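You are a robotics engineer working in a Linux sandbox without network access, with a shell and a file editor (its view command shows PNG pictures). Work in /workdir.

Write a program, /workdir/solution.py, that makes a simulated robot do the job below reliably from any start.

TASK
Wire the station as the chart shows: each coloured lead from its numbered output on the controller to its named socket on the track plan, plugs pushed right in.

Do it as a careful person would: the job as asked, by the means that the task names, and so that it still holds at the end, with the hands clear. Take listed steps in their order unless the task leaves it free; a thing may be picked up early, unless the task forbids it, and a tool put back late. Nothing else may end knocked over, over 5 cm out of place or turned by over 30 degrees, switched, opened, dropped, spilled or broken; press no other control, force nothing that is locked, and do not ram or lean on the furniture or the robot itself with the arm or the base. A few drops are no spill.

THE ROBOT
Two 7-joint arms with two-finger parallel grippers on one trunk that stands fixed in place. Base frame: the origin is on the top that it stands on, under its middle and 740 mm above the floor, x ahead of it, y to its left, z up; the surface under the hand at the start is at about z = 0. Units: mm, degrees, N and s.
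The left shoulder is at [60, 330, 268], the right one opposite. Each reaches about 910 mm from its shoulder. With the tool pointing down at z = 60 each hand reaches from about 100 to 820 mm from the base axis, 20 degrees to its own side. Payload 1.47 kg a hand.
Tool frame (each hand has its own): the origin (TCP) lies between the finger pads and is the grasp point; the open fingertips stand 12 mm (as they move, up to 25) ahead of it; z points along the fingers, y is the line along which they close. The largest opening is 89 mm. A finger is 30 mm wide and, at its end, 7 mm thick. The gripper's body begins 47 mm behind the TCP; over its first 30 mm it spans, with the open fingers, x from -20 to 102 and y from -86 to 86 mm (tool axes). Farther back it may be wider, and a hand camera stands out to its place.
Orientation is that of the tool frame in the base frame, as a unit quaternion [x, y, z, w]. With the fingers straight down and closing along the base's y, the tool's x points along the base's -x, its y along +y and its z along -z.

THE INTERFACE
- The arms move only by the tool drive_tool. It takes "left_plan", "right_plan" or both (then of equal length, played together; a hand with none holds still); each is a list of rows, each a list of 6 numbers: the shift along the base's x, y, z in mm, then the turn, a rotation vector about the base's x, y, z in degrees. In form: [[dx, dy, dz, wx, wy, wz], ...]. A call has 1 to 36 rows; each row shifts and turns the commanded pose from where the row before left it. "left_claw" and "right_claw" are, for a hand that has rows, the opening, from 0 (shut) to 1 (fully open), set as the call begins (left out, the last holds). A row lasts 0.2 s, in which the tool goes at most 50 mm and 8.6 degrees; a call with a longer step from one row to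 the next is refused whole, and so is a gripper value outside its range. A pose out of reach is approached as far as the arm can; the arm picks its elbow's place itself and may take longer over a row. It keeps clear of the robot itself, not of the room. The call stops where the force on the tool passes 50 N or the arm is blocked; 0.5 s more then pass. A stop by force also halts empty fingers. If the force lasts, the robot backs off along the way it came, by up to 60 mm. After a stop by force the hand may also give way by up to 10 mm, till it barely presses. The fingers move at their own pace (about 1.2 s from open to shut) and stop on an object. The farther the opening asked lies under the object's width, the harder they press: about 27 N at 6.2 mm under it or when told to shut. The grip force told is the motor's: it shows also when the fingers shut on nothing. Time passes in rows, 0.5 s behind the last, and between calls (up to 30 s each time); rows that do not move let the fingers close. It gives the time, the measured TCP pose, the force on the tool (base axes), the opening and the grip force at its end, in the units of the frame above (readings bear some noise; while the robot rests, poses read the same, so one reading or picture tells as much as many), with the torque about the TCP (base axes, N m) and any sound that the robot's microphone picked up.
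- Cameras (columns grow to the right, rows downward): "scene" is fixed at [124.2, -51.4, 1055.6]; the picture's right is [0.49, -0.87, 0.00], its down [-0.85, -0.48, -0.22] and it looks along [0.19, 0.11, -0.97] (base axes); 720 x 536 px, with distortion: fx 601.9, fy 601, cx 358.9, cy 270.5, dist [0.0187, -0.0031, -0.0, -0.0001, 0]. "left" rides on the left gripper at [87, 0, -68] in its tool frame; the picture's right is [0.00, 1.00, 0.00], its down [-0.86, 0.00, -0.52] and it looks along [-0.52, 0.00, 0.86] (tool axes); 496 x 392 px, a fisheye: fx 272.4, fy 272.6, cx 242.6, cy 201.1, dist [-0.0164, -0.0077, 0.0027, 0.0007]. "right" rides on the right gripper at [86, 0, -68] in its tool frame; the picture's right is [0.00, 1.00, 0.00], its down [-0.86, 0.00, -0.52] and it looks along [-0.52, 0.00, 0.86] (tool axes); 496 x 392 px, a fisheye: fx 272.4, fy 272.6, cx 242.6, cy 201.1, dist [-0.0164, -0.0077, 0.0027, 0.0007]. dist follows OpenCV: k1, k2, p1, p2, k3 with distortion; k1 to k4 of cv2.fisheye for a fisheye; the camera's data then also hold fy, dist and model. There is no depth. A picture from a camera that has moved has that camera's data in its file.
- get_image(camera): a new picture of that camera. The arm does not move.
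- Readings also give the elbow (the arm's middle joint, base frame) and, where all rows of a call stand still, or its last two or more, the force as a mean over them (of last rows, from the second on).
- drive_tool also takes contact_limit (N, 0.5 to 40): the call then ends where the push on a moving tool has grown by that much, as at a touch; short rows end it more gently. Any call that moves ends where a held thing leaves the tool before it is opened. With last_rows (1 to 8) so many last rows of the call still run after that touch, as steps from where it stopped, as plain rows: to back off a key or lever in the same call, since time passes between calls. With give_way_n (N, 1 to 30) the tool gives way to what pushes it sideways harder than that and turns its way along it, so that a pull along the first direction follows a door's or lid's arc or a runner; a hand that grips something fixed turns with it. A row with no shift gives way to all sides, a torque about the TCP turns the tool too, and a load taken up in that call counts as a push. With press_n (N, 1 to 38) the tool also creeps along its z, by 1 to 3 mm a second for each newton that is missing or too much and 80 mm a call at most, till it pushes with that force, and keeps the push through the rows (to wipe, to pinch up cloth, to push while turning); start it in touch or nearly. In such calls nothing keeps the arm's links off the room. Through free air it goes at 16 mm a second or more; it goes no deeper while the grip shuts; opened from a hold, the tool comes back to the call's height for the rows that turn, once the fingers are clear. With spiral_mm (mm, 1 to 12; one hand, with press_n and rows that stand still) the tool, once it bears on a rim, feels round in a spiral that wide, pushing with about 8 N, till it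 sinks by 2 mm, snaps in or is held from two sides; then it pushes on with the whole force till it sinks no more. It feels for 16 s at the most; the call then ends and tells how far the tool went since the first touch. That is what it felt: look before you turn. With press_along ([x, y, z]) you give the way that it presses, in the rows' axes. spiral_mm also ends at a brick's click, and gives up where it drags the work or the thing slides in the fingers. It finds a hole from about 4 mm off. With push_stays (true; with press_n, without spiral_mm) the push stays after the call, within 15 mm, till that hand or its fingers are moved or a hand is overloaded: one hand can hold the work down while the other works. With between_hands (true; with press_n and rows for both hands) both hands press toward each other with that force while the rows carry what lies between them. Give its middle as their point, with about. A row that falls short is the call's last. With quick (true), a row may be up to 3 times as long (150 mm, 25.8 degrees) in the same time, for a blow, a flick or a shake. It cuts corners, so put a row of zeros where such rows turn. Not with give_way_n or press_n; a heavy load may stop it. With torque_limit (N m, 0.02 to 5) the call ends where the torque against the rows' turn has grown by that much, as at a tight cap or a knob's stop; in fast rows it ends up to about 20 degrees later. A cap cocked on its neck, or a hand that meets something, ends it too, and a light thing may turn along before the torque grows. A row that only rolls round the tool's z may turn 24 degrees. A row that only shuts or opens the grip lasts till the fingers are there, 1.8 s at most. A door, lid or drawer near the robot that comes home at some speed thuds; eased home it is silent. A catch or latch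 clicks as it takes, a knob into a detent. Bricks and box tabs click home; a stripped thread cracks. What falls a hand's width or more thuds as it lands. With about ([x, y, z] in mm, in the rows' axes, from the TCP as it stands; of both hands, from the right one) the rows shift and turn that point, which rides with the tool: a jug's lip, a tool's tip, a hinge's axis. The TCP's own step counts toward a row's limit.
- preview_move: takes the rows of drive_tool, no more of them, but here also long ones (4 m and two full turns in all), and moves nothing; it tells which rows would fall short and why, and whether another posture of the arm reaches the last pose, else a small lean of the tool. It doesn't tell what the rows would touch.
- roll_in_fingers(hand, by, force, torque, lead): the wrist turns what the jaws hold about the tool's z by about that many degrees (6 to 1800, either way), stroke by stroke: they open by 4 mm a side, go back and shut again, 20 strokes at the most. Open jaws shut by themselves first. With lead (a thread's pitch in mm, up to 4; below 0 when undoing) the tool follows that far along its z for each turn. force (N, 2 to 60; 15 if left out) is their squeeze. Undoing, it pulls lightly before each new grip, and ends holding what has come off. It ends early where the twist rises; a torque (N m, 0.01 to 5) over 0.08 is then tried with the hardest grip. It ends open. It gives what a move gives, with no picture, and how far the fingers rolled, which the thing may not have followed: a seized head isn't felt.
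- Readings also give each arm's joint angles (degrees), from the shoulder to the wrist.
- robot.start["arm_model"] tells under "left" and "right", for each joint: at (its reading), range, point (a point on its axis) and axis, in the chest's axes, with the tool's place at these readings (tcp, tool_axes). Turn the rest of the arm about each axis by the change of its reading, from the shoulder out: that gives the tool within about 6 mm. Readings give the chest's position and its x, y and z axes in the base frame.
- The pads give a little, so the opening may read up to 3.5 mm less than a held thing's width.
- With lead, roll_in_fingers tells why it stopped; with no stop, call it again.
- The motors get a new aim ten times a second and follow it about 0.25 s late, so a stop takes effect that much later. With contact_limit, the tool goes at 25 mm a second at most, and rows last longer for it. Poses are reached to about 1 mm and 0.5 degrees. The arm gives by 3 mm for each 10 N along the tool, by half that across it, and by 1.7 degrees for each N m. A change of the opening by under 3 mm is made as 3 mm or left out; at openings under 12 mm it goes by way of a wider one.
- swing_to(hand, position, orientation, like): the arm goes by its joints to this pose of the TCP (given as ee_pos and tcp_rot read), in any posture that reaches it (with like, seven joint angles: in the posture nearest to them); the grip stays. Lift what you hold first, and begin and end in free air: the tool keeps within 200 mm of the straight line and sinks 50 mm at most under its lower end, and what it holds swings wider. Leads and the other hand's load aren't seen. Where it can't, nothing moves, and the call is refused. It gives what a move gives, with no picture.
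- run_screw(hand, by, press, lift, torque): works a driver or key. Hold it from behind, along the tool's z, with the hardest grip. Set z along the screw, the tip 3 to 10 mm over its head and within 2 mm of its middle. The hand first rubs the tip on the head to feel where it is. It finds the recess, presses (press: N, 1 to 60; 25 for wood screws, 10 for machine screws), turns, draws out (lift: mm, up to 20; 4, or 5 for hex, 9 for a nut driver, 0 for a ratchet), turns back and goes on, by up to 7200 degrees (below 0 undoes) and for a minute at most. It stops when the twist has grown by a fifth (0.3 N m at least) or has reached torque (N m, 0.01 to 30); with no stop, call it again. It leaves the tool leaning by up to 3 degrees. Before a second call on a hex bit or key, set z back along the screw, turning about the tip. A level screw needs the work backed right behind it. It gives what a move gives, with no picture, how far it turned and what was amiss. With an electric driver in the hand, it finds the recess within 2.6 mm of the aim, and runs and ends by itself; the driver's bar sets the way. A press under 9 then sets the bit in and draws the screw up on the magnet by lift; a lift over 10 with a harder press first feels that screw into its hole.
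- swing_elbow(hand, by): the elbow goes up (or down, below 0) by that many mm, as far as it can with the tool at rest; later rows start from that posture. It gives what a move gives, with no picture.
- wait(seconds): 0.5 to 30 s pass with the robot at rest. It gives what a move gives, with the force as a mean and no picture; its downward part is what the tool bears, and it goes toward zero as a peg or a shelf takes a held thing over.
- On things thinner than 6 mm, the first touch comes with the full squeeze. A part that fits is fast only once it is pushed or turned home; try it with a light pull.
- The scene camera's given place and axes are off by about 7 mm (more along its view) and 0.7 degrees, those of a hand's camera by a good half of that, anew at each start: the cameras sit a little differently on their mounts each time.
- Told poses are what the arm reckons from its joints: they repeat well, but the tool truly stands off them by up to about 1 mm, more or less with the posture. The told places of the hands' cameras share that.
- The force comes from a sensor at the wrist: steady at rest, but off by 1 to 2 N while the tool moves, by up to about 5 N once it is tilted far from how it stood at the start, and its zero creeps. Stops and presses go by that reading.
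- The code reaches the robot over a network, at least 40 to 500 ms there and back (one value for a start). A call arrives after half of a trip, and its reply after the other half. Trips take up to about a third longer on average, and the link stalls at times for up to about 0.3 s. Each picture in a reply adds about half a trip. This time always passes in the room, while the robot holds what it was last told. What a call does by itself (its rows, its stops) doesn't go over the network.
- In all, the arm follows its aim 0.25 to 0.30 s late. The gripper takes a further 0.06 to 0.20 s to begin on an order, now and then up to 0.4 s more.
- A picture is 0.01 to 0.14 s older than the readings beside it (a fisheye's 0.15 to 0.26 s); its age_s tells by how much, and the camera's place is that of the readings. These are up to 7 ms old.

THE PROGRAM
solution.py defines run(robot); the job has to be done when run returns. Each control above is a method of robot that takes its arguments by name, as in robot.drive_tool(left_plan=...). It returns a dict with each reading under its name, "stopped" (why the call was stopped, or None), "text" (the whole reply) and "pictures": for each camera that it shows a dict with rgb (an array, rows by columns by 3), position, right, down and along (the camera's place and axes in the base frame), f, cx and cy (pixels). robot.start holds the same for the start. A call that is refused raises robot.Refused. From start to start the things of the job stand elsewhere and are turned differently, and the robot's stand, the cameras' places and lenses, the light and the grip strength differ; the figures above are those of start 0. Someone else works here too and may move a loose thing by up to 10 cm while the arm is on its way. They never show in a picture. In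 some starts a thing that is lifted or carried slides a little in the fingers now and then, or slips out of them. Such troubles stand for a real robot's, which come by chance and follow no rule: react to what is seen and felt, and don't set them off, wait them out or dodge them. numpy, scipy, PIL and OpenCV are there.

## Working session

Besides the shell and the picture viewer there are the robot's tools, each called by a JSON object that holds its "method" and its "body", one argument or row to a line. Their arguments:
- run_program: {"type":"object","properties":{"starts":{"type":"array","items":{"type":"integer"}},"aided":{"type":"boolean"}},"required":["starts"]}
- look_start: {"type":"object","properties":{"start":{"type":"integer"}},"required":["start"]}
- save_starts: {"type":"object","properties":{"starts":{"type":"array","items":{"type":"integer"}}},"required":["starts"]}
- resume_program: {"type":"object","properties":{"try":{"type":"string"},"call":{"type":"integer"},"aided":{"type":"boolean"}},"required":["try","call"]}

Start 0 reads:
t: 0.0
left_ee_pos: [375.4, 109.9, 321.9]
left_tcp_rot: [0.0, 1.0, 0.001, 0.001]
left_contact_force: [0.0, 0.0, 0.0]
left_torque: [0.0, 0.0, 0.0]
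left_opening: 88.8
left_grasp_force: 0.0
left_joint angles: [46.2, -18.6, -9.5, 120.1, -3.3, 78.3, -142.1]
left_elbow: [35.0, 368.1, 561.9]
right_ee_pos: [421.5, -191.0, 288.0]
right_tcp_rot: [0.0, 1.0, 0.0, 0.0]
right_contact_force: [0.0, 0.0, 0.0]
right_torque: [0.0, 0.0, 0.0]
right_opening: 88.8
right_grasp_force: 0.0
right_joint angles: [77.5, -27.7, -46.7, 124.2, -20.3, 76.5, -140.7]
right_elbow: [75.1, -440.0, 544.1]
chest position: [0.0, -0.0, 268.0]
chest axes: [[1.0, 0.0004, 0.0], [-0.0004, 1.0, 0.0], [0.0, 0.0, 1.0]]
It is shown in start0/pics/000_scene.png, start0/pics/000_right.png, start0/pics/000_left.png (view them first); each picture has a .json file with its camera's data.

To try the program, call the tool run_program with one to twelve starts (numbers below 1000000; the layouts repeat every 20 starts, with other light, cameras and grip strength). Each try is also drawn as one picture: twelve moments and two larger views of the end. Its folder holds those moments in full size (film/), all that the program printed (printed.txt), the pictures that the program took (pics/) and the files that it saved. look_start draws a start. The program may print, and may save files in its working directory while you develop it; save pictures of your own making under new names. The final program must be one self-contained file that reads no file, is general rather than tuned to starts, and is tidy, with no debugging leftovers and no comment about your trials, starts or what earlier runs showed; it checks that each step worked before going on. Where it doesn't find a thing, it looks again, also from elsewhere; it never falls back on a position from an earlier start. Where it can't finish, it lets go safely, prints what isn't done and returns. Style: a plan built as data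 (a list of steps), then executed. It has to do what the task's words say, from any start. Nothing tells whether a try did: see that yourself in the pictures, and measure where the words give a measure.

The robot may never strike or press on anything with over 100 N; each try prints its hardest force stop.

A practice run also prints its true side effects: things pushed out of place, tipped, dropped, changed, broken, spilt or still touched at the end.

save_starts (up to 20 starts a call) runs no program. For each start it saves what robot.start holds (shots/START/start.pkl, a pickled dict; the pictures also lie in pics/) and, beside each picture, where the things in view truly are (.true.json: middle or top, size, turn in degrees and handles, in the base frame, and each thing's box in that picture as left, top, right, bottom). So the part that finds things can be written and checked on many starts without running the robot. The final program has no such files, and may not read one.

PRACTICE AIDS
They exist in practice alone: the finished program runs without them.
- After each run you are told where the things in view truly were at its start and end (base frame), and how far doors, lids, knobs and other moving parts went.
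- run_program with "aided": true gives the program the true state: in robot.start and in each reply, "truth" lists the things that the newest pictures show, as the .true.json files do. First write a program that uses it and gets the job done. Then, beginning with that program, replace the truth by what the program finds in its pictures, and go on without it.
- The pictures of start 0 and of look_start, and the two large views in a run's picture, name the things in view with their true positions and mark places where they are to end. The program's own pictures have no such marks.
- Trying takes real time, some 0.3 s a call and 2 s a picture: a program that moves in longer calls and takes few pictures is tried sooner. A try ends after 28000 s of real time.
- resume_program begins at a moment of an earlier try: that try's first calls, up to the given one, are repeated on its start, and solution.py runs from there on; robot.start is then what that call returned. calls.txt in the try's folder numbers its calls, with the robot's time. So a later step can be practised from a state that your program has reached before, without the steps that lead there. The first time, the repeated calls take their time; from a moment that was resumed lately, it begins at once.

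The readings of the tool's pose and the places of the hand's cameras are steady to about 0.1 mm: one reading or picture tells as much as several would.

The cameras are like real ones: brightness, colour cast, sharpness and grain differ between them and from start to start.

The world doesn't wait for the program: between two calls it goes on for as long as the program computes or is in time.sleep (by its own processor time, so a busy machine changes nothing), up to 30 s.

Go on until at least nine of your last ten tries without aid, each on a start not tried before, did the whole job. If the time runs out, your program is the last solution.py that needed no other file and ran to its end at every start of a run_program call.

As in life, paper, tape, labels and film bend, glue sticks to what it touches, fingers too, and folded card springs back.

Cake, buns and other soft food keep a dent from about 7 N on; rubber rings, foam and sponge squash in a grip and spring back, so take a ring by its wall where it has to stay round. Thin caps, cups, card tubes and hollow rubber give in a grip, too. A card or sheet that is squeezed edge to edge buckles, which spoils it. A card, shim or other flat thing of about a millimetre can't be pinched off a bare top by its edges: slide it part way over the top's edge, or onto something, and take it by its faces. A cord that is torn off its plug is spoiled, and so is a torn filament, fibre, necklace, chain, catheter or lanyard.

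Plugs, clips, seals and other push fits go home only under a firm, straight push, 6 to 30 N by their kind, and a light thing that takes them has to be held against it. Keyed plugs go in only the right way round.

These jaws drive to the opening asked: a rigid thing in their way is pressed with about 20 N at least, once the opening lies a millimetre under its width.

```bash
cd /workdir; ls -laR . | head -50; for f in start0/pics/*.json; do echo $f; cat $f; echo; done; nproc; python3 -c "import cv2, scipy, numpy, sys; print(cv2.__version__, scipy.__version__, numpy.__version__, sys.version)"
```

```text
.:
total 16
drwxr-xr-x  4 agent agent 4096 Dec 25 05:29 .
drwxr-xr-x 22 root  root  4096 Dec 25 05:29 ..
drwxr-xr-x  2 agent agent 4096 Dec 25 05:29 pics
drwxr-xr-x  3 agent agent 4096 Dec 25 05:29 start0

./pics:
total 8
drwxr-xr-x 2 agent agent 4096 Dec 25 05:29 .
drwxr-xr-x 4 agent agent 4096 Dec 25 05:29 ..

./start0:
total 12
drwxr-xr-x 3 agent agent 4096 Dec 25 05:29 .
drwxr-xr-x 4 agent agent 4096 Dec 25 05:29 ..
drwxr-xr-x 2 agent agent 4096 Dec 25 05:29 pics

./start0/pics:
total 1148
drwxr-xr-x 2 agent agent   4096 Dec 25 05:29 .
drwxr-xr-x 3 agent agent   4096 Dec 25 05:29 ..
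-rw-r--r-- 1 agent agent    269 Jan  1  1970 000_left.json
-rw-r--r-- 1 agent agent 273218 Jan  1  1970 000_left.png
-rw-r--r-- 1 agent agent    269 Jan  1  1970 000_right.json
-rw-r--r-- 1 agent agent 267281 Jan  1  1970 000_right.png
-rw-r--r-- 1 agent agent    271 Jan  1  1970 000_scene.json
-rw-r--r-- 1 agent agent 607743 Jan  1  1970 000_scene.png
start0/pics/000_left.json
{"position": [288.7, 109.6, 389.5], "right": [0.0001, 1.0, 0.0038], "down": [0.8549, -0.0021, 0.5189], "along": [0.5189, 0.0032, -0.8549], "f": 272.4, "cx": 242.6, "cy": 201.1, "fy": 272.6, "dist": [-0.0164, -0.0077, 0.0027, 0.0007], "model": "fisheye", "age_s": 0.217}
start0/pics/000_right.json
{"position": [334.7, -189.8, 356.7], "right": [-0.001, 1.0, 0.0008], "down": [0.8558, 0.0004, 0.5172], "along": [0.5172, 0.0013, -0.8558], "f": 272.4, "cx": 242.6, "cy": 201.1, "fy": 272.6, "dist": [-0.0164, -0.0077, 0.0027, 0.0007], "model": "fisheye", "age_s": 0.204}
start0/pics/000_scene.json
{"position": [124.2, -51.4, 1055.6], "right": [0.4903, -0.8716, 0.0], "down": [-0.8498, -0.478, -0.2221], "along": [0.1936, 0.1089, -0.975], "f": 601.9, "cx": 358.9, "cy": 270.5, "fy": 601.0, "dist": [0.0187, -0.0031, -0.0, -0.0001, 0], "model": "radial", "age_s": 0.063}
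2
4.12.0 1.16.1 2.3.5 3.13.15 (main, Aug  5 2026, 12:25:43) [GCC 15.3.0]
```

View /workdir/start0/pics/000_scene.png

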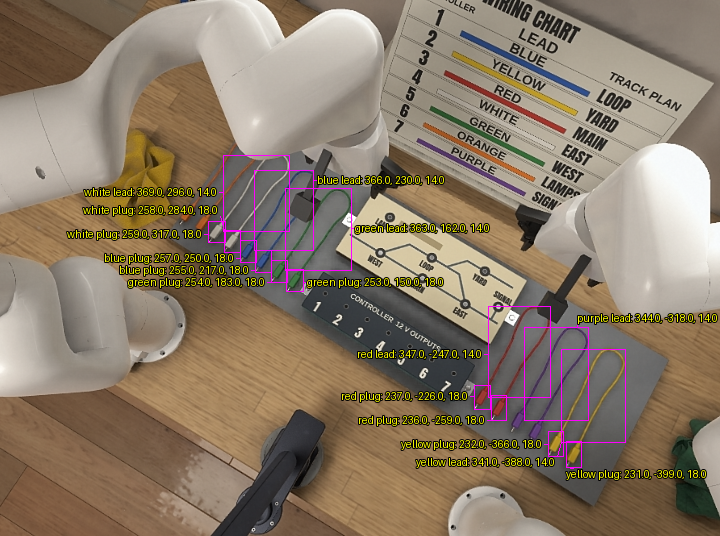

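View /workdir/start0/pics/000_right.png

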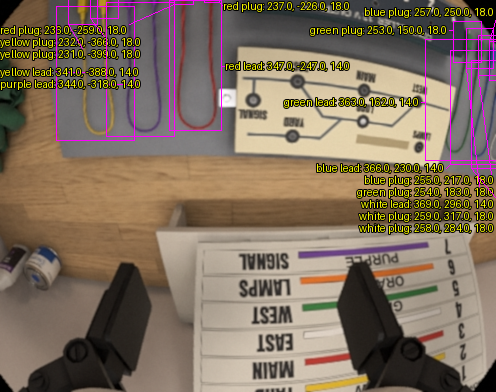

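View /workdir/start0/pics/000_left.png

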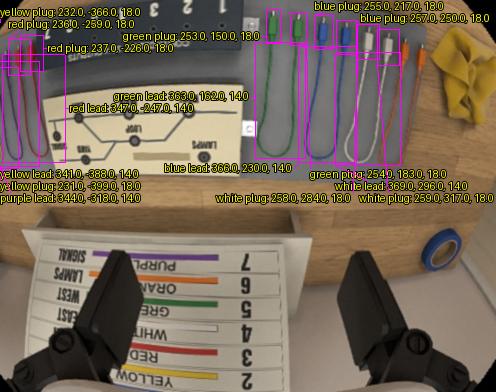

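{"method": "save_starts", "body": {
  "starts": [0,1,2,3,4,5,6,7,8,9,10,11,12,13,14,15,16,17,18,19]
}}

```text
shots/0: start.pkl, pics/000_scene.true.json, pics/000_right.true.json, pics/000_left.true.json
shots/1: start.pkl, pics/000_scene.true.json, pics/000_right.true.json, pics/000_left.true.json
shots/2: start.pkl, pics/000_scene.true.json, pics/000_right.true.json, pics/000_left.true.json
shots/3: start.pkl, pics/000_scene.true.json, pics/000_right.true.json, pics/000_left.true.json
shots/4: start.pkl, pics/000_scene.true.json, pics/000_right.true.json, pics/000_left.true.json
shots/5: start.pkl, pics/000_scene.true.json, pics/000_right.true.json, pics/000_left.true.json
shots/6: start.pkl, pics/000_scene.true.json, pics/000_right.true.json, pics/000_left.true.json
shots/7: start.pkl, pics/000_scene.true.json, pics/000_right.true.json, pics/000_left.true.json
shots/8: start.pkl, pics/000_scene.true.json, pics/000_right.true.json, pics/000_left.true.json
shots/9: start.pkl, pics/000_scene.true.json, pics/000_right.true.json, pics/000_left.true.json
shots/10: start.pkl, pics/000_scene.true.json, pics/000_right.true.json, pics/000_left.true.json
shots/11: start.pkl, pics/000_scene.true.json, pics/000_right.true.json, pics/000_left.true.json
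shots/12: start.pkl, pics/000_scene.true.json, pics/000_right.true.json, pics/000_left.true.json
shots/13: start.pkl, pics/000_scene.true.json, pics/000_right.true.json, pics/000_left.true.json
shots/14: start.pkl, pics/000_scene.true.json, pics/000_right.true.json, pics/000_left.true.json
shots/15: start.pkl, pics/000_scene.true.json, pics/000_right.true.json, pics/000_left.true.json
shots/16: start.pkl, pics/000_scene.true.json, pics/000_right.true.json, pics/000_left.true.json
shots/17: start.pkl, pics/000_scene.true.json, pics/000_right.true.json, pics/000_left.true.json
shots/18: start.pkl, pics/000_scene.true.json, pics/000_right.true.json, pics/000_left.true.json
shots/19: start.pkl, pics/000_scene.true.json, pics/000_right.true.json, pics/000_left.true.json
```

```bash
cd /workdir; ls shots/0 shots/0/pics; cat shots/0/pics/000_scene.true.json; echo; python3 -c "
import pickle
d=pickle.load(open('shots/0/start.pkl','rb'))
for k,v in d.items():
    if k=='pictures':
        for c,p in v.items(): print(c,{a:(b if a!='rgb' else b.shape) for a,b in p.items()})
    else: print(k,repr(v))
"
```

```text
shots/0:
pics
start.pkl

shots/0/pics:
000_left.json
000_left.png
000_left.true.json
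000_right.json
000_right.png
000_right.true.json
000_scene.json
000_scene.png
000_scene.true.json
{"time_s": 0.0, "things": [{"name": "red lead", "centre": [347.0, -247.0, 14.0], "corners": [[259.0, -260.0, 18.0], [415.0, -267.0, 14.0], [417.0, -232.0, 14.0], [260.0, -227.0, 18.0]], "top_z": 18.0, "box": [488, 306, 550, 397]}, {"name": "red plug", "centre": [237.0, -226.0, 18.0], "size": [12.0, 12.0, 46.0], "yaw": 88.0, "tilt": 90, "foot_top_z": [12.0, 24.0], "box": [474, 385, 490, 409]}, {"name": "red plug", "centre": [236.0, -259.0, 18.0], "size": [12.0, 12.0, 46.0], "yaw": 88.0, "tilt": 90, "foot_top_z": [12.0, 24.0], "box": [491, 395, 506, 420]}, {"name": "blue lead", "centre": [366.0, 230.0, 14.0], "corners": [[279.0, 249.0, 18.0], [278.0, 216.0, 18.0], [437.0, 212.0, 14.0], [436.0, 244.0, 14.0]], "top_z": 18.0, "box": [254, 170, 313, 250]}, {"name": "blue plug", "centre": [257.0, 250.0, 18.0], "size": [12.0, 12.0, 46.0], "yaw": 88.0, "tilt": 90, "foot_top_z": [12.0, 24.0], "box": [240, 240, 256, 262]}, {"name": "blue plug", "centre": [255.0, 217.0, 18.0], "size": [12.0, 12.0, 46.0], "yaw": 88.0, "tilt": 90, "foot_top_z": [12.0, 24.0], "box": [255, 250, 271, 272]}, {"name": "yellow lead", "centre": [341.0, -388.0, 14.0], "corners": [[253.0, -400.0, 18.0], [415.0, -407.0, 14.0], [415.0, -375.0, 14.0], [255.0, -367.0, 18.0]], "top_z": 18.0, "box": [561, 349, 625, 442]}, {"name": "yellow plug", "centre": [232.0, -366.0, 18.0], "size": [12.0, 12.0, 46.0], "yaw": 88.0, "tilt": 90, "foot_top_z": [12.0, 24.0], "box": [548, 431, 563, 456]}, {"name": "yellow plug", "centre": [231.0, -399.0, 18.0], "size": [12.0, 12.0, 46.0], "yaw": 88.0, "tilt": 90, "foot_top_z": [12.0, 24.0], "box": [566, 441, 581, 467]}, {"name": "green lead", "centre": [363.0, 162.0, 14.0], "corners": [[275.0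, 149.0, 18.0], [429.0, 140.0, 14.0], [436.0, 174.0, 14.0], [277.0, 182.0, 18.0]], "top_z": 18.0, "box": [285, 188, 351, 270]}, {"name": "green plug", "centre": [254.0, 183.0, 18.0], "size": [12.0, 12.0, 46.0], "yaw": 88.0, "tilt": 90, "foot_top_z": [12.0, 24.0], "box": [271, 260, 287, 282]}, {"name": "green plug", "centre": [253.0, 150.0, 18.0], "size": [12.0, 12.0, 46.0], "yaw": 88.0, "tilt": 90, "foot_top_z": [12.0, 24.0], "box": [286, 269, 303, 291]}, {"name": "white lead", "centre": [369.0, 296.0, 14.0], "corners": [[281.0, 283.0, 18.0], [434.0, 274.0, 14.0], [441.0, 308.0, 14.0], [282.0, 316.0, 18.0]], "top_z": 18.0, "box": [223, 155, 289, 231]}, {"name": "white plug", "centre": [259.0, 317.0, 18.0], "size": [12.0, 12.0, 46.0], "yaw": 88.0, "tilt": 90, "foot_top_z": [12.0, 24.0], "box": [208, 221, 225, 242]}, {"name": "white plug", "centre": [258.0, 284.0, 18.0], "size": [12.0, 12.0, 46.0], "yaw": 88.0, "tilt": 90, "foot_top_z": [12.0, 24.0], "box": [224, 230, 240, 252]}, {"name": "purple lead", "centre": [344.0, -318.0, 14.0], "corners": [[256.0, -330.0, 18.0], [418.0, -337.0, 14.0], [418.0, -305.0, 14.0], [257.0, -297.0, 18.0]], "top_z": 18.0, "box": [524, 327, 588, 420]}]}
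stopped None
text 't: 0.0\nleft_ee_pos: [375.4, 109.9, 321.9]\nleft_tcp_rot: [0.0, 1.0, 0.001, 0.001]\nleft_contact_force: [0.0, 0.0, 0.0]\nleft_torque: [0.0, 0.0, 0.0]\nleft_opening: 88.8\nleft_grasp_force: 0.0\nleft_joint angles: [46.2, -18.6, -9.5, 120.1, -3.3, 78.3, -142.1]\nleft_elbow: [35.0, 368.1, 561.9]\nright_ee_pos: [421.5, -191.0, 288.0]\nright_tcp_rot: [0.0, 1.0, 0.0, 0.0]\nright_contact_force: [0.0, 0.0, 0.0]\nright_torque: [0.0, 0.0, 0.0]\nright_opening: 88.8\nright_grasp_force: 0.0\nright_joint angles: [77.5, -27.7, -46.7, 124.2, -20.3, 76.5, -140.7]\nright_elbow: [75.1, -440.0, 544.1]\nchest position: [0.0, -0.0, 268.0]\nchest axes: [[1.0, 0.0004, 0.0], [-0.0004, 1.0, 0.0], [0.0, 0.0, 1.0]]'
t 0.0
left_ee_pos [375.4, 109.9, 321.9]
left_tcp_rot [0.0, 1.0, 0.001, 0.001]
left_contact_force [0.0, 0.0, 0.0]
left_torque [0.0, 0.0, 0.0]
left_opening 88.8
left_grasp_force 0.0
left_joint angles [46.2, -18.6, -9.5, 120.1, -3.3, 78.3, -142.1]
left_elbow [35.0, 368.1, 561.9]
right_ee_pos [421.5, -191.0, 288.0]
right_tcp_rot [0.0, 1.0, 0.0, 0.0]
right_contact_force [0.0, 0.0, 0.0]
right_torque [0.0, 0.0, 0.0]
right_opening 88.8
right_grasp_force 0.0
right_joint angles [77.5, -27.7, -46.7, 124.2, -20.3, 76.5, -140.7]
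right_elbow [75.1, -440.0, 544.1]
chest position [0.0, -0.0, 268.0]
chest axes [[1.0, 0.0004, 0.0], [-0.0004, 1.0, 0.0], [0.0, 0.0, 1.0]]
scene {'position': array([ 124.2,  -51.4, 1055.6]), 'right': array([ 0.4903, -0.8716,  0.    ]), 'down': array([-0.8498, -0.478 , -0.2221]), 'along': array([ 0.1936,  0.1089, -0.975 ]), 'f': 601.9, 'cx': 358.9, 'cy': 270.5, 'fy': 601.0, 'dist': array([ 0.0187, -0.0031, -0.    , -0.0001,  0.    ]), 'model': 'radial', 'age_s': 0.063, 'rgb': (536, 720, 3)}
right {'position': array([ 334.7, -189.8,  356.7]), 'right': array([-1.e-03,  1.e+00,  8.e-04]), 'down': array([8.558e-01, 4.000e-04, 5.172e-01]), 'along': array([ 0.5172,  0.0013, -0.8558]), 'f': 272.4, 'cx': 242.6, 'cy': 201.1, 'fy': 272.6, 'dist': array([-0.0164, -0.0077,  0.0027,  0.0007]), 'model': 'fisheye', 'age_s': 0.204, 'rgb': (392, 496, 3)}
left {'position': array([288.7, 109.6, 389.5]), 'right': array([1.0e-04, 1.0e+00, 3.8e-03]), 'down': array([ 0.8549, -0.0021,  0.5189]), 'along': array([ 0.5189,  0.0032, -0.8549]), 'f': 272.4, 'cx': 242.6, 'cy': 201.1, 'fy': 272.6, 'dist': array([-0.0164, -0.0077,  0.0027,  0.0007]), 'model': 'fisheye', 'age_s': 0.217, 'rgb': (392, 496, 3)}
arm_model {'left': {'at': [46.25, -18.62, -9.48, 120.08, -3.26, 78.32, -142.11], 'range': [[-175.0, 175.0], [-116.0, 118.0], [-175.0, 175.0], [-3.0, 181.0], [-175.0, 175.0], [-95.0, 178.0], [-175.0, 175.0]], 'point': [[60.0, 330.0, 0.0], [60.0, 330.0, 0.0], [-4.7, 397.6, 277.7], [35.5, 368.1, 294.2], [315.1, 155.8, 300.7], [315.1, 155.8, 300.7], [375.3, 109.4, 203.7]], 'axis': [[0.0, 0.0, -1.0], [0.7223, 0.6916, 0.0], [0.2209, -0.2307, -0.9476], [0.6046, 0.7948, -0.0526], [-0.773, 0.6013, 0.2024], [0.6145, 0.7889, 0.0031], [-0.002, -0.0024, 1.0]], 'slides': [False, False, False, False, False, False, False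], 'tcp': [375.6, 109.7, 53.9], 'tool_axes': [[-1.0, 0.0005, -0.002], [0.0005, 1.0, 0.0024], [0.002, 0.0024, -1.0]]}, 'right': {'at': [77.51, -27.68, -46.66, 124.17, -20.34, 76.5, -140.73], 'range': [[-175.0, 175.0], [-116.0, 118.0], [-175.0, 175.0], [-3.0, 181.0], [-175.0, 175.0], [-95.0, 178.0], [-175.0, 175.0]], 'point': [[60.0, -330.0, 0.0], [60.0, -330.0, 0.0], [30.6, -462.9, 259.5], [74.7, -440.0, 276.2], [362.7, -239.3, 266.9], [362.7, -239.3, 266.9], [421.5, -191.2, 169.9]], 'axis': [[0.0, 0.0, 1.0], [-0.9763, 0.2163, 0.0], [-0.1005, -0.4536, 0.8855], [-0.5308, 0.7772, 0.3379], [0.7527, 0.6156, -0.2335], [-0.6331, 0.7741, -0.0001], [0.0, -0.0001, -1.0]], 'slides': [False, False, False, False, False, False, False], 'tcp': [421.6, -191.2, 20.1], 'tool_axes': [[-1.0, -0.0001, 0.0], [-0.0001, 1.0, -0.0001], [0.0, -0.0001, -1.0]]}}
```

```bash
cd /workdir; python3 -c "
import cv2,numpy as np
for g in range(5):
    ims=[cv2.imread(f'shots/{i}/pics/000_scene.png') for i in range(4*g,4*g+4)]
    print([i.shape for i in ims])
    ims=[cv2.resize(i,(720,536)) for i in ims]
    cv2.imwrite(f'/tmp/m{g}.png',np.vstack([np.hstack(ims[:2]),np.hstack(ims[2:])]))
"
```

```text
[(536, 720, 3), (536, 720, 3), (536, 720, 3), (536, 720, 3)]
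[(536, 720, 3), (536, 720, 3), (536, 720, 3), (536, 720, 3)]
[(536, 720, 3), (536, 720, 3), (536, 720, 3), (536, 720, 3)]
[(536, 720, 3), (536, 720, 3), (536, 720, 3), (536, 720, 3)]
[(536, 720, 3), (536, 720, 3), (536, 720, 3), (536, 720, 3)]
```

View /tmp/m0.png

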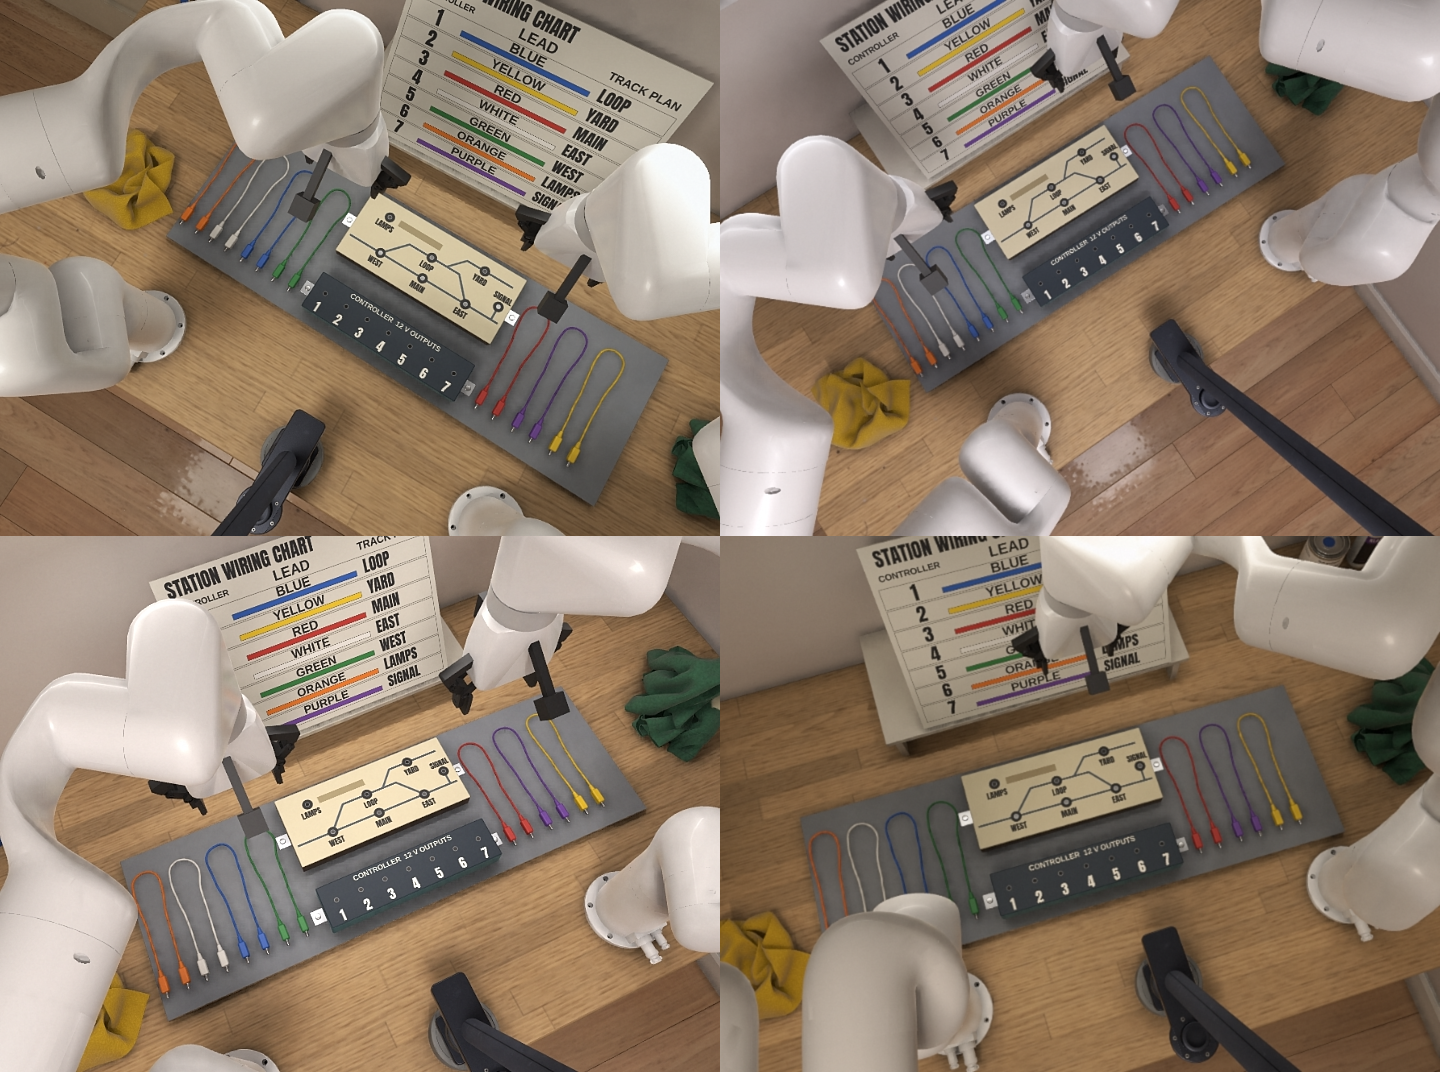

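View /tmp/m1.png

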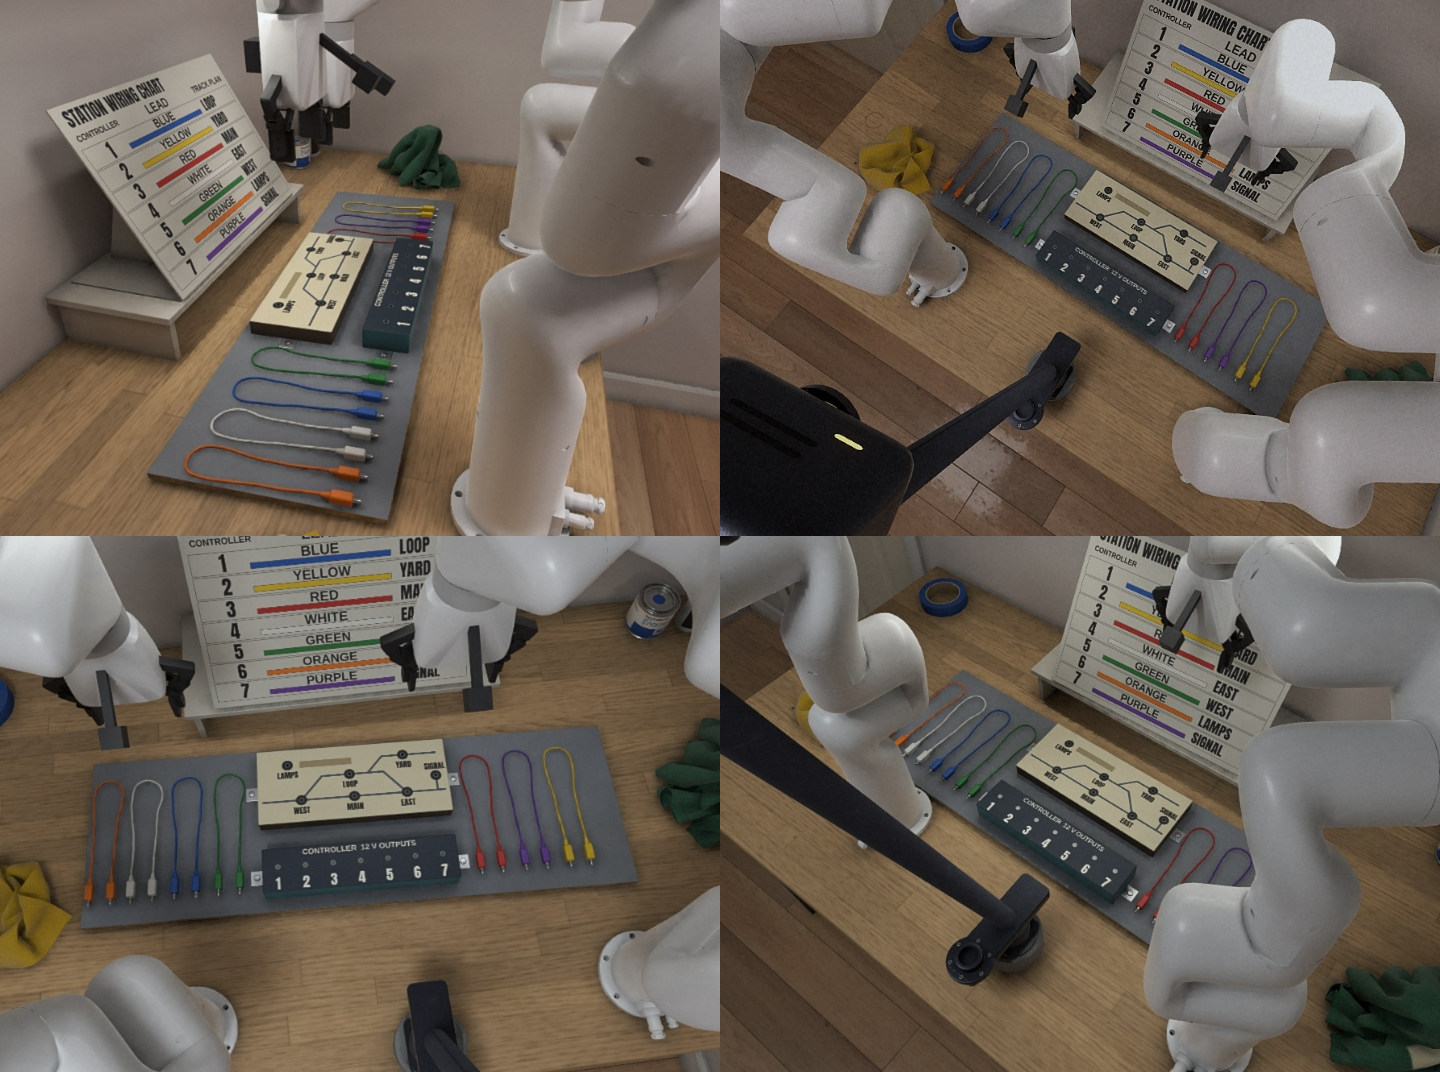

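View /tmp/m2.png

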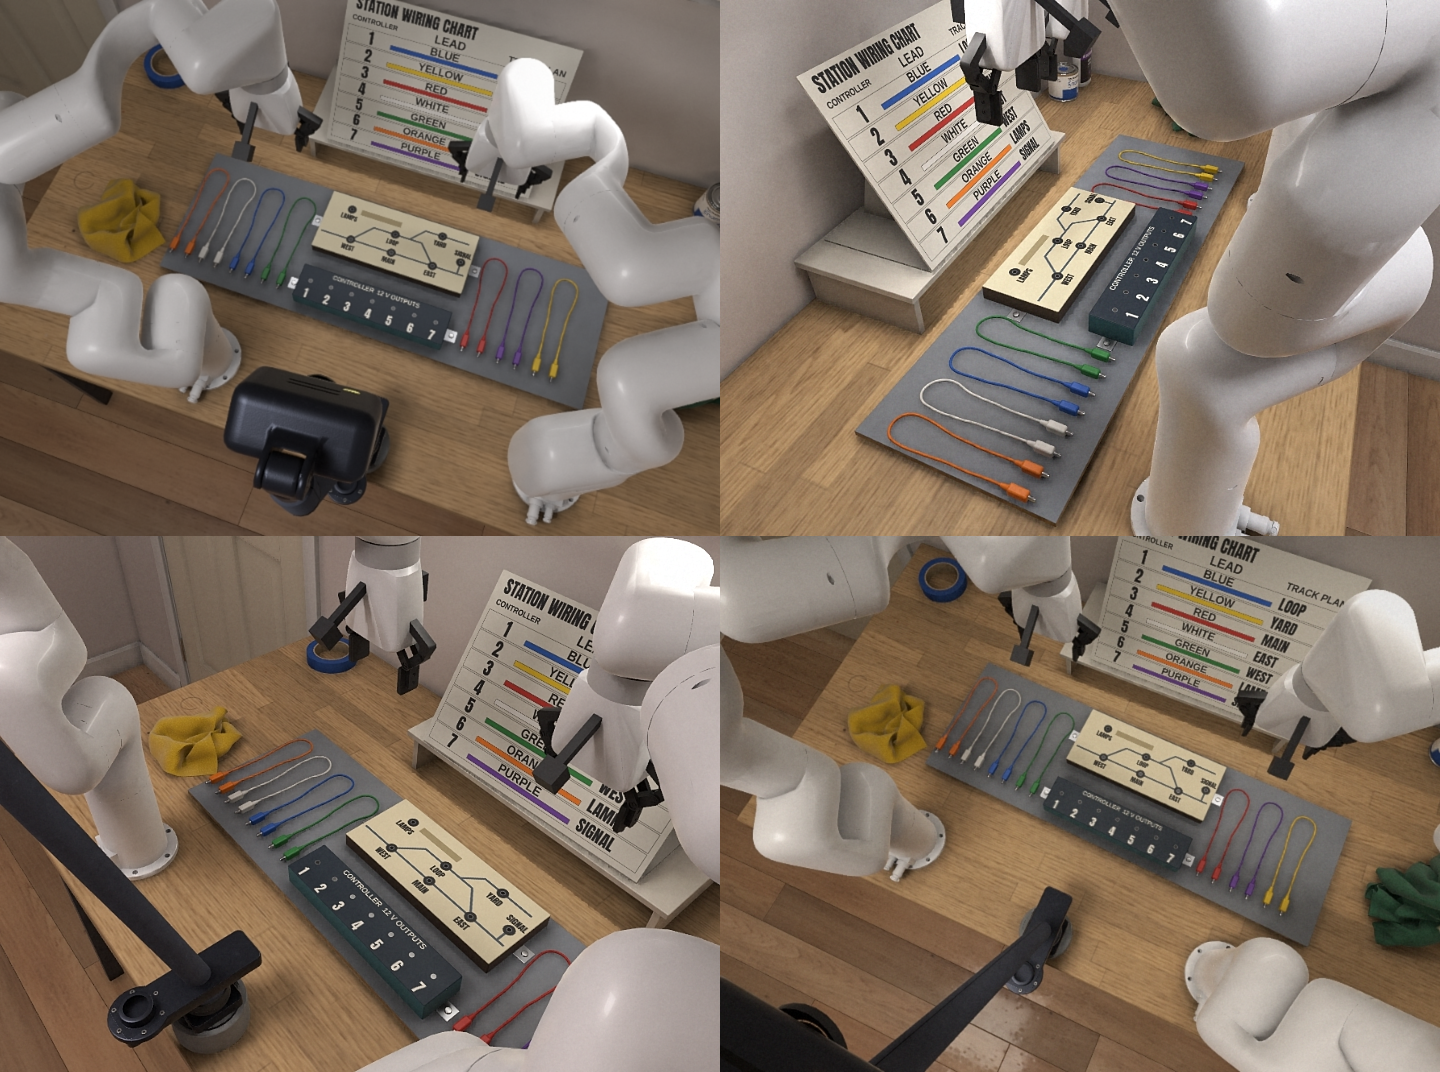

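View /tmp/m3.png

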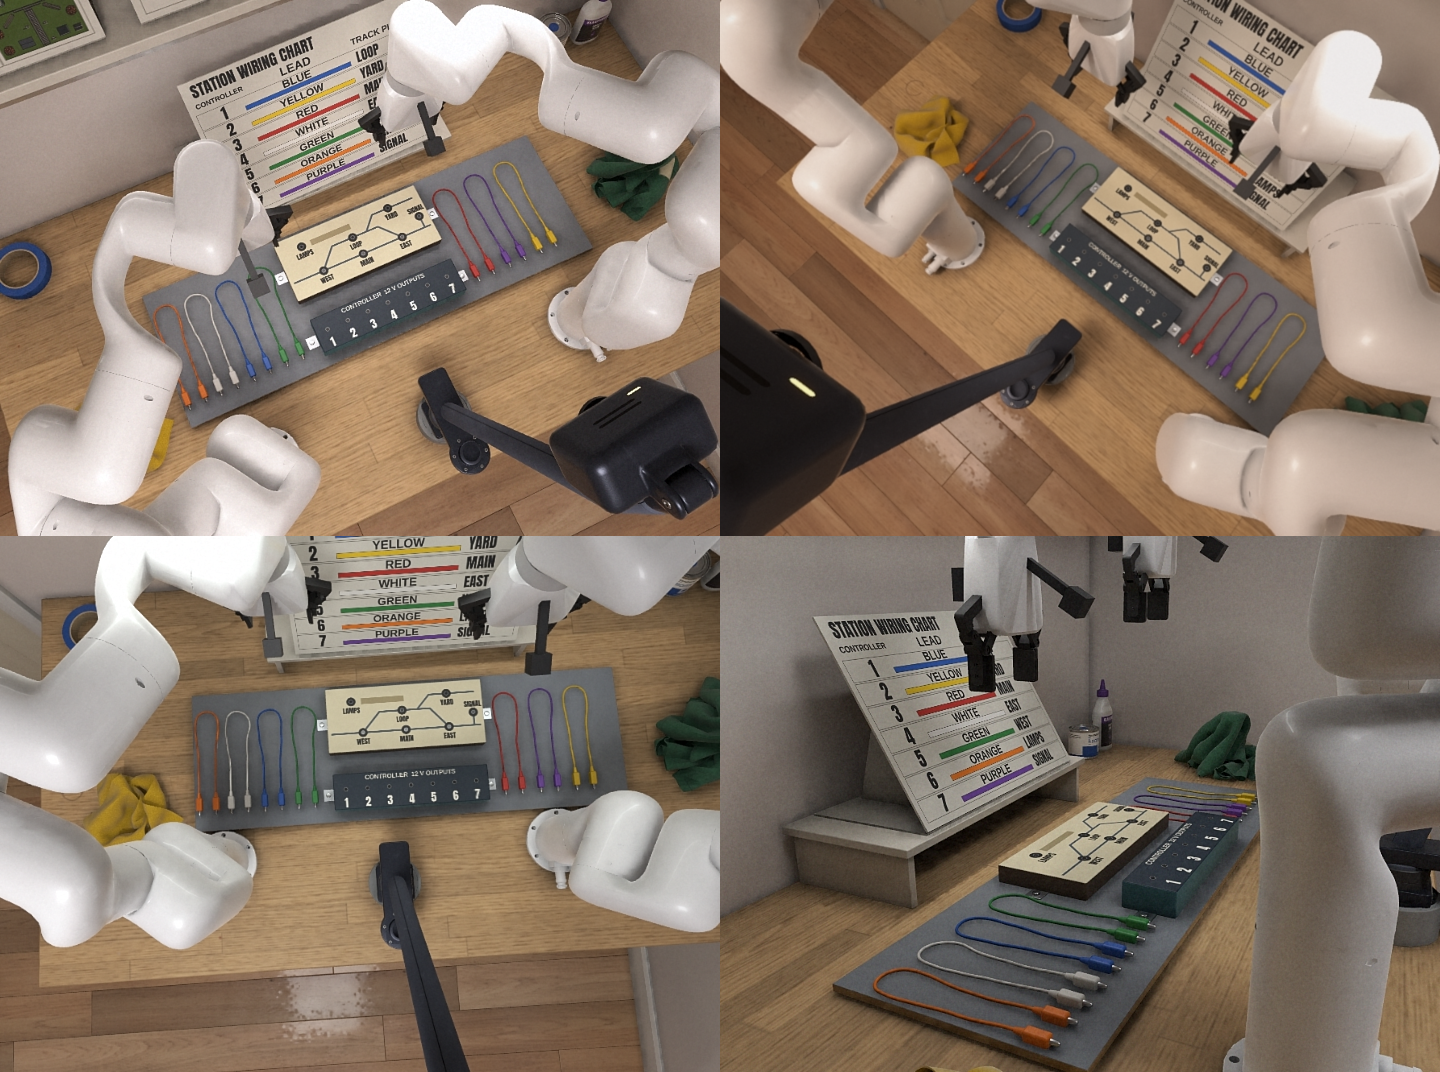

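View /tmp/m4.png

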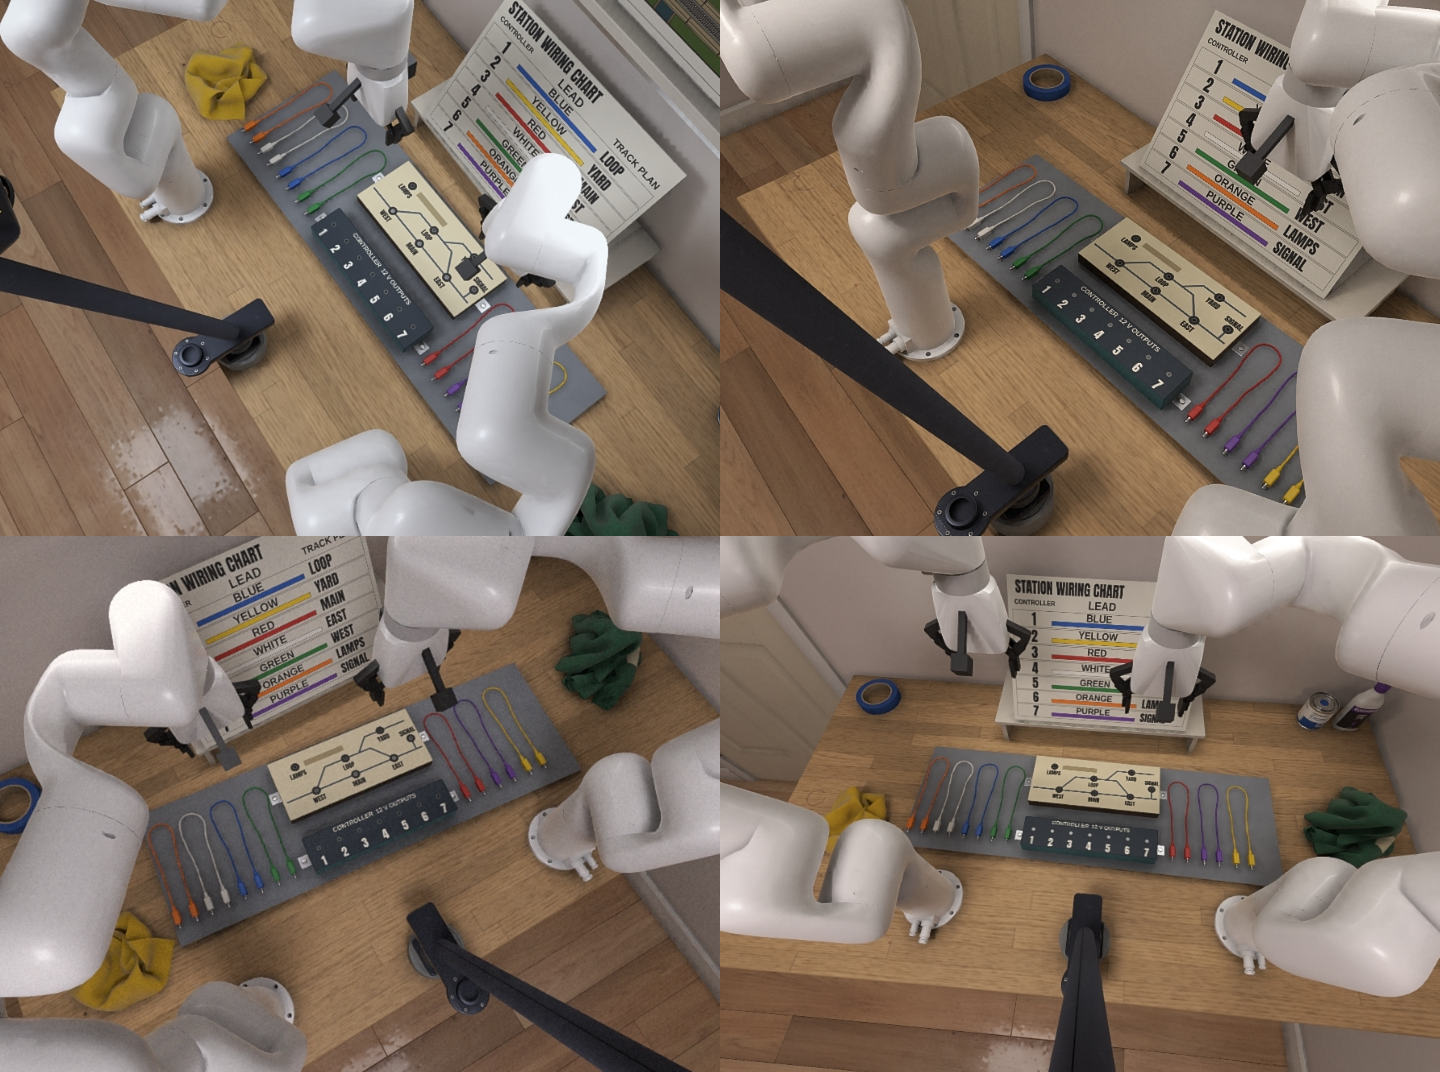

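```bash
cd /workdir; python3 -c "
import json,glob,pickle
import numpy as np
names=set()
for i in range(20):
    th={}
    for c in ['scene','left','right']:
        for t in json.load(open(f'shots/{i}/pics/000_{c}.true.json'))['things']:
            names.add(t['name'])
            th[(t['name'],tuple(t['centre']))]=t
    d=pickle.load(open(f'shots/{i}/start.pkl','rb'))
    print(i,d['left_ee_pos'],d['right_ee_pos'],d['chest position'],d['chest axes'][0])
    pl=sorted([(t['centre'][1],t['centre'][0],t['centre'][2],t['name'][:3],t['yaw']) for t in th.values() if 'plug' in t['name']])
    print('   ',' '.join(f'{n}({x:.0f},{y:.0f},{z:.0f};{w:.0f})' for y,x,z,n,w in pl))
    for t in th.values():
        if 'plug' not in t['name'] and 'lead' not in t['name']: print('      ',t)
print(names)
"
```

```text
0 [375.4, 109.9, 321.9] [421.5, -191.0, 288.0] [0.0, -0.0, 268.0] [1.0, 0.0004, 0.0]
    yel(231,-399,18;88) yel(232,-366,18;88) red(236,-259,18;88) red(237,-226,18;88) gre(253,150,18;88) gre(254,183,18;88) blu(255,217,18;88) blu(257,250,18;88) whi(258,284,18;88) whi(259,317,18;88)
1 [395.3, 240.5, 335.0] [480.9, -102.3, 300.6] [0.1, 0.2, 267.9] [1.0, 0.0004, 0.0]
    yel(248,-347,18;89) yel(249,-314,18;89) red(252,-207,18;89) red(252,-174,18;89) gre(261,203,18;89) gre(262,236,18;89) blu(263,270,18;89) blu(264,303,18;89) whi(264,336,18;89) whi(265,369,18;89)
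2 [356.4, 161.9, 337.6] [345.8, -183.6, 343.4] [0.1, -0.0, 267.8] [1.0, 0.0004, 0.0]
    yel(246,-397,18;89) yel(246,-364,18;89) red(248,-257,18;89) red(248,-224,18;89) gre(252,153,18;89) gre(253,186,18;89) blu(253,220,18;89) blu(253,253,18;89) whi(254,287,18;89) whi(254,320,18;89)
3 [132.1, 723.9, 268.7] [463.0, 2.9, 252.7] [-0.3, 0.0, 268.1] [1.0, 0.0, 0.0]
    yel(196,-295,18;89) yel(196,-262,18;89) red(198,-155,18;89) red(199,-122,18;89) gre(206,255,18;89) gre(206,288,18;89) blu(207,322,18;89) blu(208,355,18;89) whi(208,389,18;89) whi(209,422,18;89)
4 [377.4, 103.7, 320.1] [426.3, -179.4, 249.3] [0.1, 0.1, 268.0] [1.0, 0.0004, 0.0]
    yel(284,-402,18;94) yel(282,-369,18;94) red(275,-262,18;94) red(273,-229,18;94) gre(250,147,18;94) gre(248,180,18;94) blu(246,214,18;94) blu(244,247,18;94) whi(242,281,18;94) whi(240,314,18;94)
5 [395.9, 240.2, 281.3] [454.0, -90.3, 273.8] [0.1, 0.1, 267.9] [1.0, 0.0004, 0.0]
    yel(207,-352,18;88) yel(207,-319,18;88) red(210,-212,18;88) red(211,-179,18;88) gre(221,198,18;88) gre(222,231,18;88) blu(223,265,18;88) blu(224,298,18;88) whi(225,332,18;88) whi(226,365,18;88)
6 [423.9, 324.8, 296.7] [387.5, -58.8, 355.2] [-0.0, -0.1, 268.1] [1.0, 0.0, 0.0]
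    yel(252,-299,18;88) yel(254,-266,18;88) red(258,-159,18;88) red(259,-126,18;88) gre(274,251,18;88) gre(276,284,18;88) blu(277,318,18;88) blu(278,351,18;88) whi(280,385,18;88) whi(281,418,18;88)
7 [126.2, 725.2, 275.6] [462.6, -15.8, 298.3] [0.0, 0.0, 268.1] [1.0, 0.0, 0.0]
    yel(178,-306,18;90) yel(178,-274,18;90) red(178,-166,18;90) red(178,-134,18;90) gre(178,243,18;90) gre(178,276,18;90) blu(178,311,18;90) blu(178,343,18;90) whi(178,377,18;90) whi(178,410,18;90)
8 [368.4, 279.6, 352.0] [456.4, -77.0, 258.9] [-0.1, -0.2, 267.9] [1.0, 0.0, 0.0]
    yel(247,-294,18;90) yel(247,-261,18;90) red(248,-154,18;90) red(248,-121,18;90) gre(251,256,18;90) gre(251,289,18;90) blu(251,323,18;90) blu(251,356,18;90) whi(252,390,18;90) whi(252,423,18;90)
9 [378.7, 99.5, 350.3] [432.9, -164.5, 289.1] [-0.1, 0.1, 267.9] [1.0, 0.0004, 0.0]
    yel(211,-397,18;88) yel(212,-364,18;88) red(217,-257,18;88) red(218,-225,18;88) gre(234,152,18;88) gre(235,185,18;88) blu(237,219,18;88) blu(238,252,18;88) whi(239,286,18;88) whi(241,319,18;88)
10 [376.0, 108.1, 333.5] [417.4, -199.8, 301.9] [0.1, -0.0, 268.0] [1.0, 0.0004, 0.0]
    yel(238,-394,18;90) yel(238,-361,18;90) red(239,-254,18;90) red(239,-221,18;90) gre(241,156,18;90) gre(241,189,18;90) blu(241,223,18;90) blu(241,256,18;90) whi(241,290,18;90) whi(241,323,18;90)
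11 [431.3, 169.9, 290.7] [402.3, -228.9, 307.3] [0.1, -0.1, 268.2] [1.0, 0.0004, 0.0]
    yel(234,-401,18;88) yel(236,-368,18;88) red(240,-261,18;88) red(242,-228,18;88) gre(258,149,18;88) gre(259,182,18;88) blu(261,216,18;88) blu(262,249,18;88) whi(263,283,18;88) whi(265,316,18;88)
12 [328.3, 214.0, 356.3] [447.5, -118.9, 289.1] [0.0, -0.1, 268.0] [1.0, 0.0, 0.0]
    yel(228,-356,18;90) yel(228,-324,18;90) red(228,-216,18;90) red(228,-184,18;90) gre(228,193,18;90) gre(228,226,18;90) blu(228,261,18;90) blu(228,293,18;90) whi(228,327,18;90) whi(228,360,18;90)
13 [407.8, 220.1, 295.2] [453.8, -89.8, 281.4] [0.1, 0.1, 268.1] [1.0, 0.0004, 0.0]
    yel(214,-355,18;91) yel(214,-322,18;91) red(212,-215,18;91) red(212,-182,18;91) gre(207,195,18;91) gre(207,228,18;91) blu(206,262,18;91) blu(206,295,18;91) whi(205,329,18;91) whi(205,362,18;91)
14 [433.6, 161.5, 268.7] [351.6, -172.5, 352.7] [0.1, -0.0, 268.0] [1.0, 0.0, 0.0]
    yel(178,-406,18;90) yel(178,-374,18;90) red(178,-266,18;90) red(178,-234,18;90) gre(178,143,18;90) gre(178,176,18;90) blu(178,211,18;90) blu(178,243,18;90) whi(178,277,18;90) whi(178,310,18;90)
15 [444.4, 129.5, 288.0] [366.5, -138.0, 352.1] [-0.1, 0.0, 267.9] [1.0, 0.0004, 0.0]
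    yel(248,-398,18;88) yel(249,-365,18;88) red(252,-258,18;88) red(253,-225,18;88) gre(265,152,18;88) gre(266,185,18;88) blu(267,219,18;88) blu(268,252,18;88) whi(270,286,18;88) whi(271,319,18;88)
16 [375.7, 109.9, 329.4] [424.0, -184.7, 270.2] [0.1, -0.1, 268.0] [1.0, 0.0004, 0.0]
    yel(285,-397,18;92) yel(284,-364,18;92) red(280,-257,18;92) red(278,-224,18;92) gre(263,152,18;92) gre(261,185,18;92) blu(260,219,18;92) blu(259,252,18;92) whi(257,286,18;92) whi(256,319,18;92)
17 [103.5, 728.5, 326.8] [462.4, -1.0, 329.2] [0.0, -0.1, 268.0] [1.0, 0.0004, 0.0]
    yel(290,-249,18;93) yel(288,-216,18;93) red(283,-109,18;93) red(281,-76,18;93) gre(263,301,18;93) gre(261,334,18;93) blu(259,367,18;93) blu(258,400,18;93) whi(256,434,18;93) whi(254,467,18;93)
18 [435.6, 156.4, 299.0] [368.1, -132.6, 303.1] [-0.1, -0.2, 268.0] [1.0, 0.0, 0.0]
    yel(216,-389,18;85) yel(219,-357,18;85) red(228,-250,18;85) red(231,-217,18;85) gre(266,158,18;85) gre(269,191,18;85) blu(272,225,18;85) blu(275,258,18;85) whi(278,292,18;85) whi(281,325,18;85)
19 [411.7, 211.9, 327.0] [380.8, -92.1, 289.9] [-0.1, 0.1, 268.0] [1.0, 0.0004, 0.0]
    yel(202,-355,18;88) yel(203,-322,18;88) red(206,-215,18;88) red(207,-182,18;88) gre(217,195,18;88) gre(218,228,18;88) blu(219,262,18;88) blu(220,295,18;88) whi(221,329,18;88) whi(222,362,18;88)
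{'red plug', 'green plug', 'white lead', 'green lead', 'yellow lead', 'blue lead', 'red lead', 'white plug', 'purple lead', 'blue plug', 'yellow plug'}
```

{"method": "look_start", "body": {
  "start": 9
}}

```text
t: 0.0
left_ee_pos: [378.7, 99.5, 350.3]
left_tcp_rot: [0.0, 1.0, 0.0, 0.0]
left_contact_force: [0.0, 0.0, 0.0]
left_torque: [0.0, 0.0, 0.0]
left_opening: 89.0
left_grasp_force: 0.0
left_joint angles: [43.1, -16.5, -6.1, 113.7, -1.8, 82.7, -142.5]
left_elbow: [39.0, 357.0, 564.0]
right_ee_pos: [432.9, -164.5, 289.1]
right_tcp_rot: [0.001, 1.0, 0.0, 0.001]
right_contact_force: [0.0, 0.0, 0.0]
right_torque: [0.0, 0.0, 0.0]
right_opening: 89.0
right_grasp_force: 0.0
right_joint angles: [86.1, -24.8, -52.4, 120.5, -20.0, 76.0, -138.6]
right_elbow: [95.1, -425.9, 547.9]
chest position: [-0.1, 0.1, 267.9]
chest axes: [[1.0, 0.0004, 0.0], [-0.0004, 1.0, 0.0], [0.0, 0.0, 1.0]]
pictures: runs/002_start9/pics/000_scene.png, runs/002_start9/pics/000_right.png, runs/002_start9/pics/000_left.png
```

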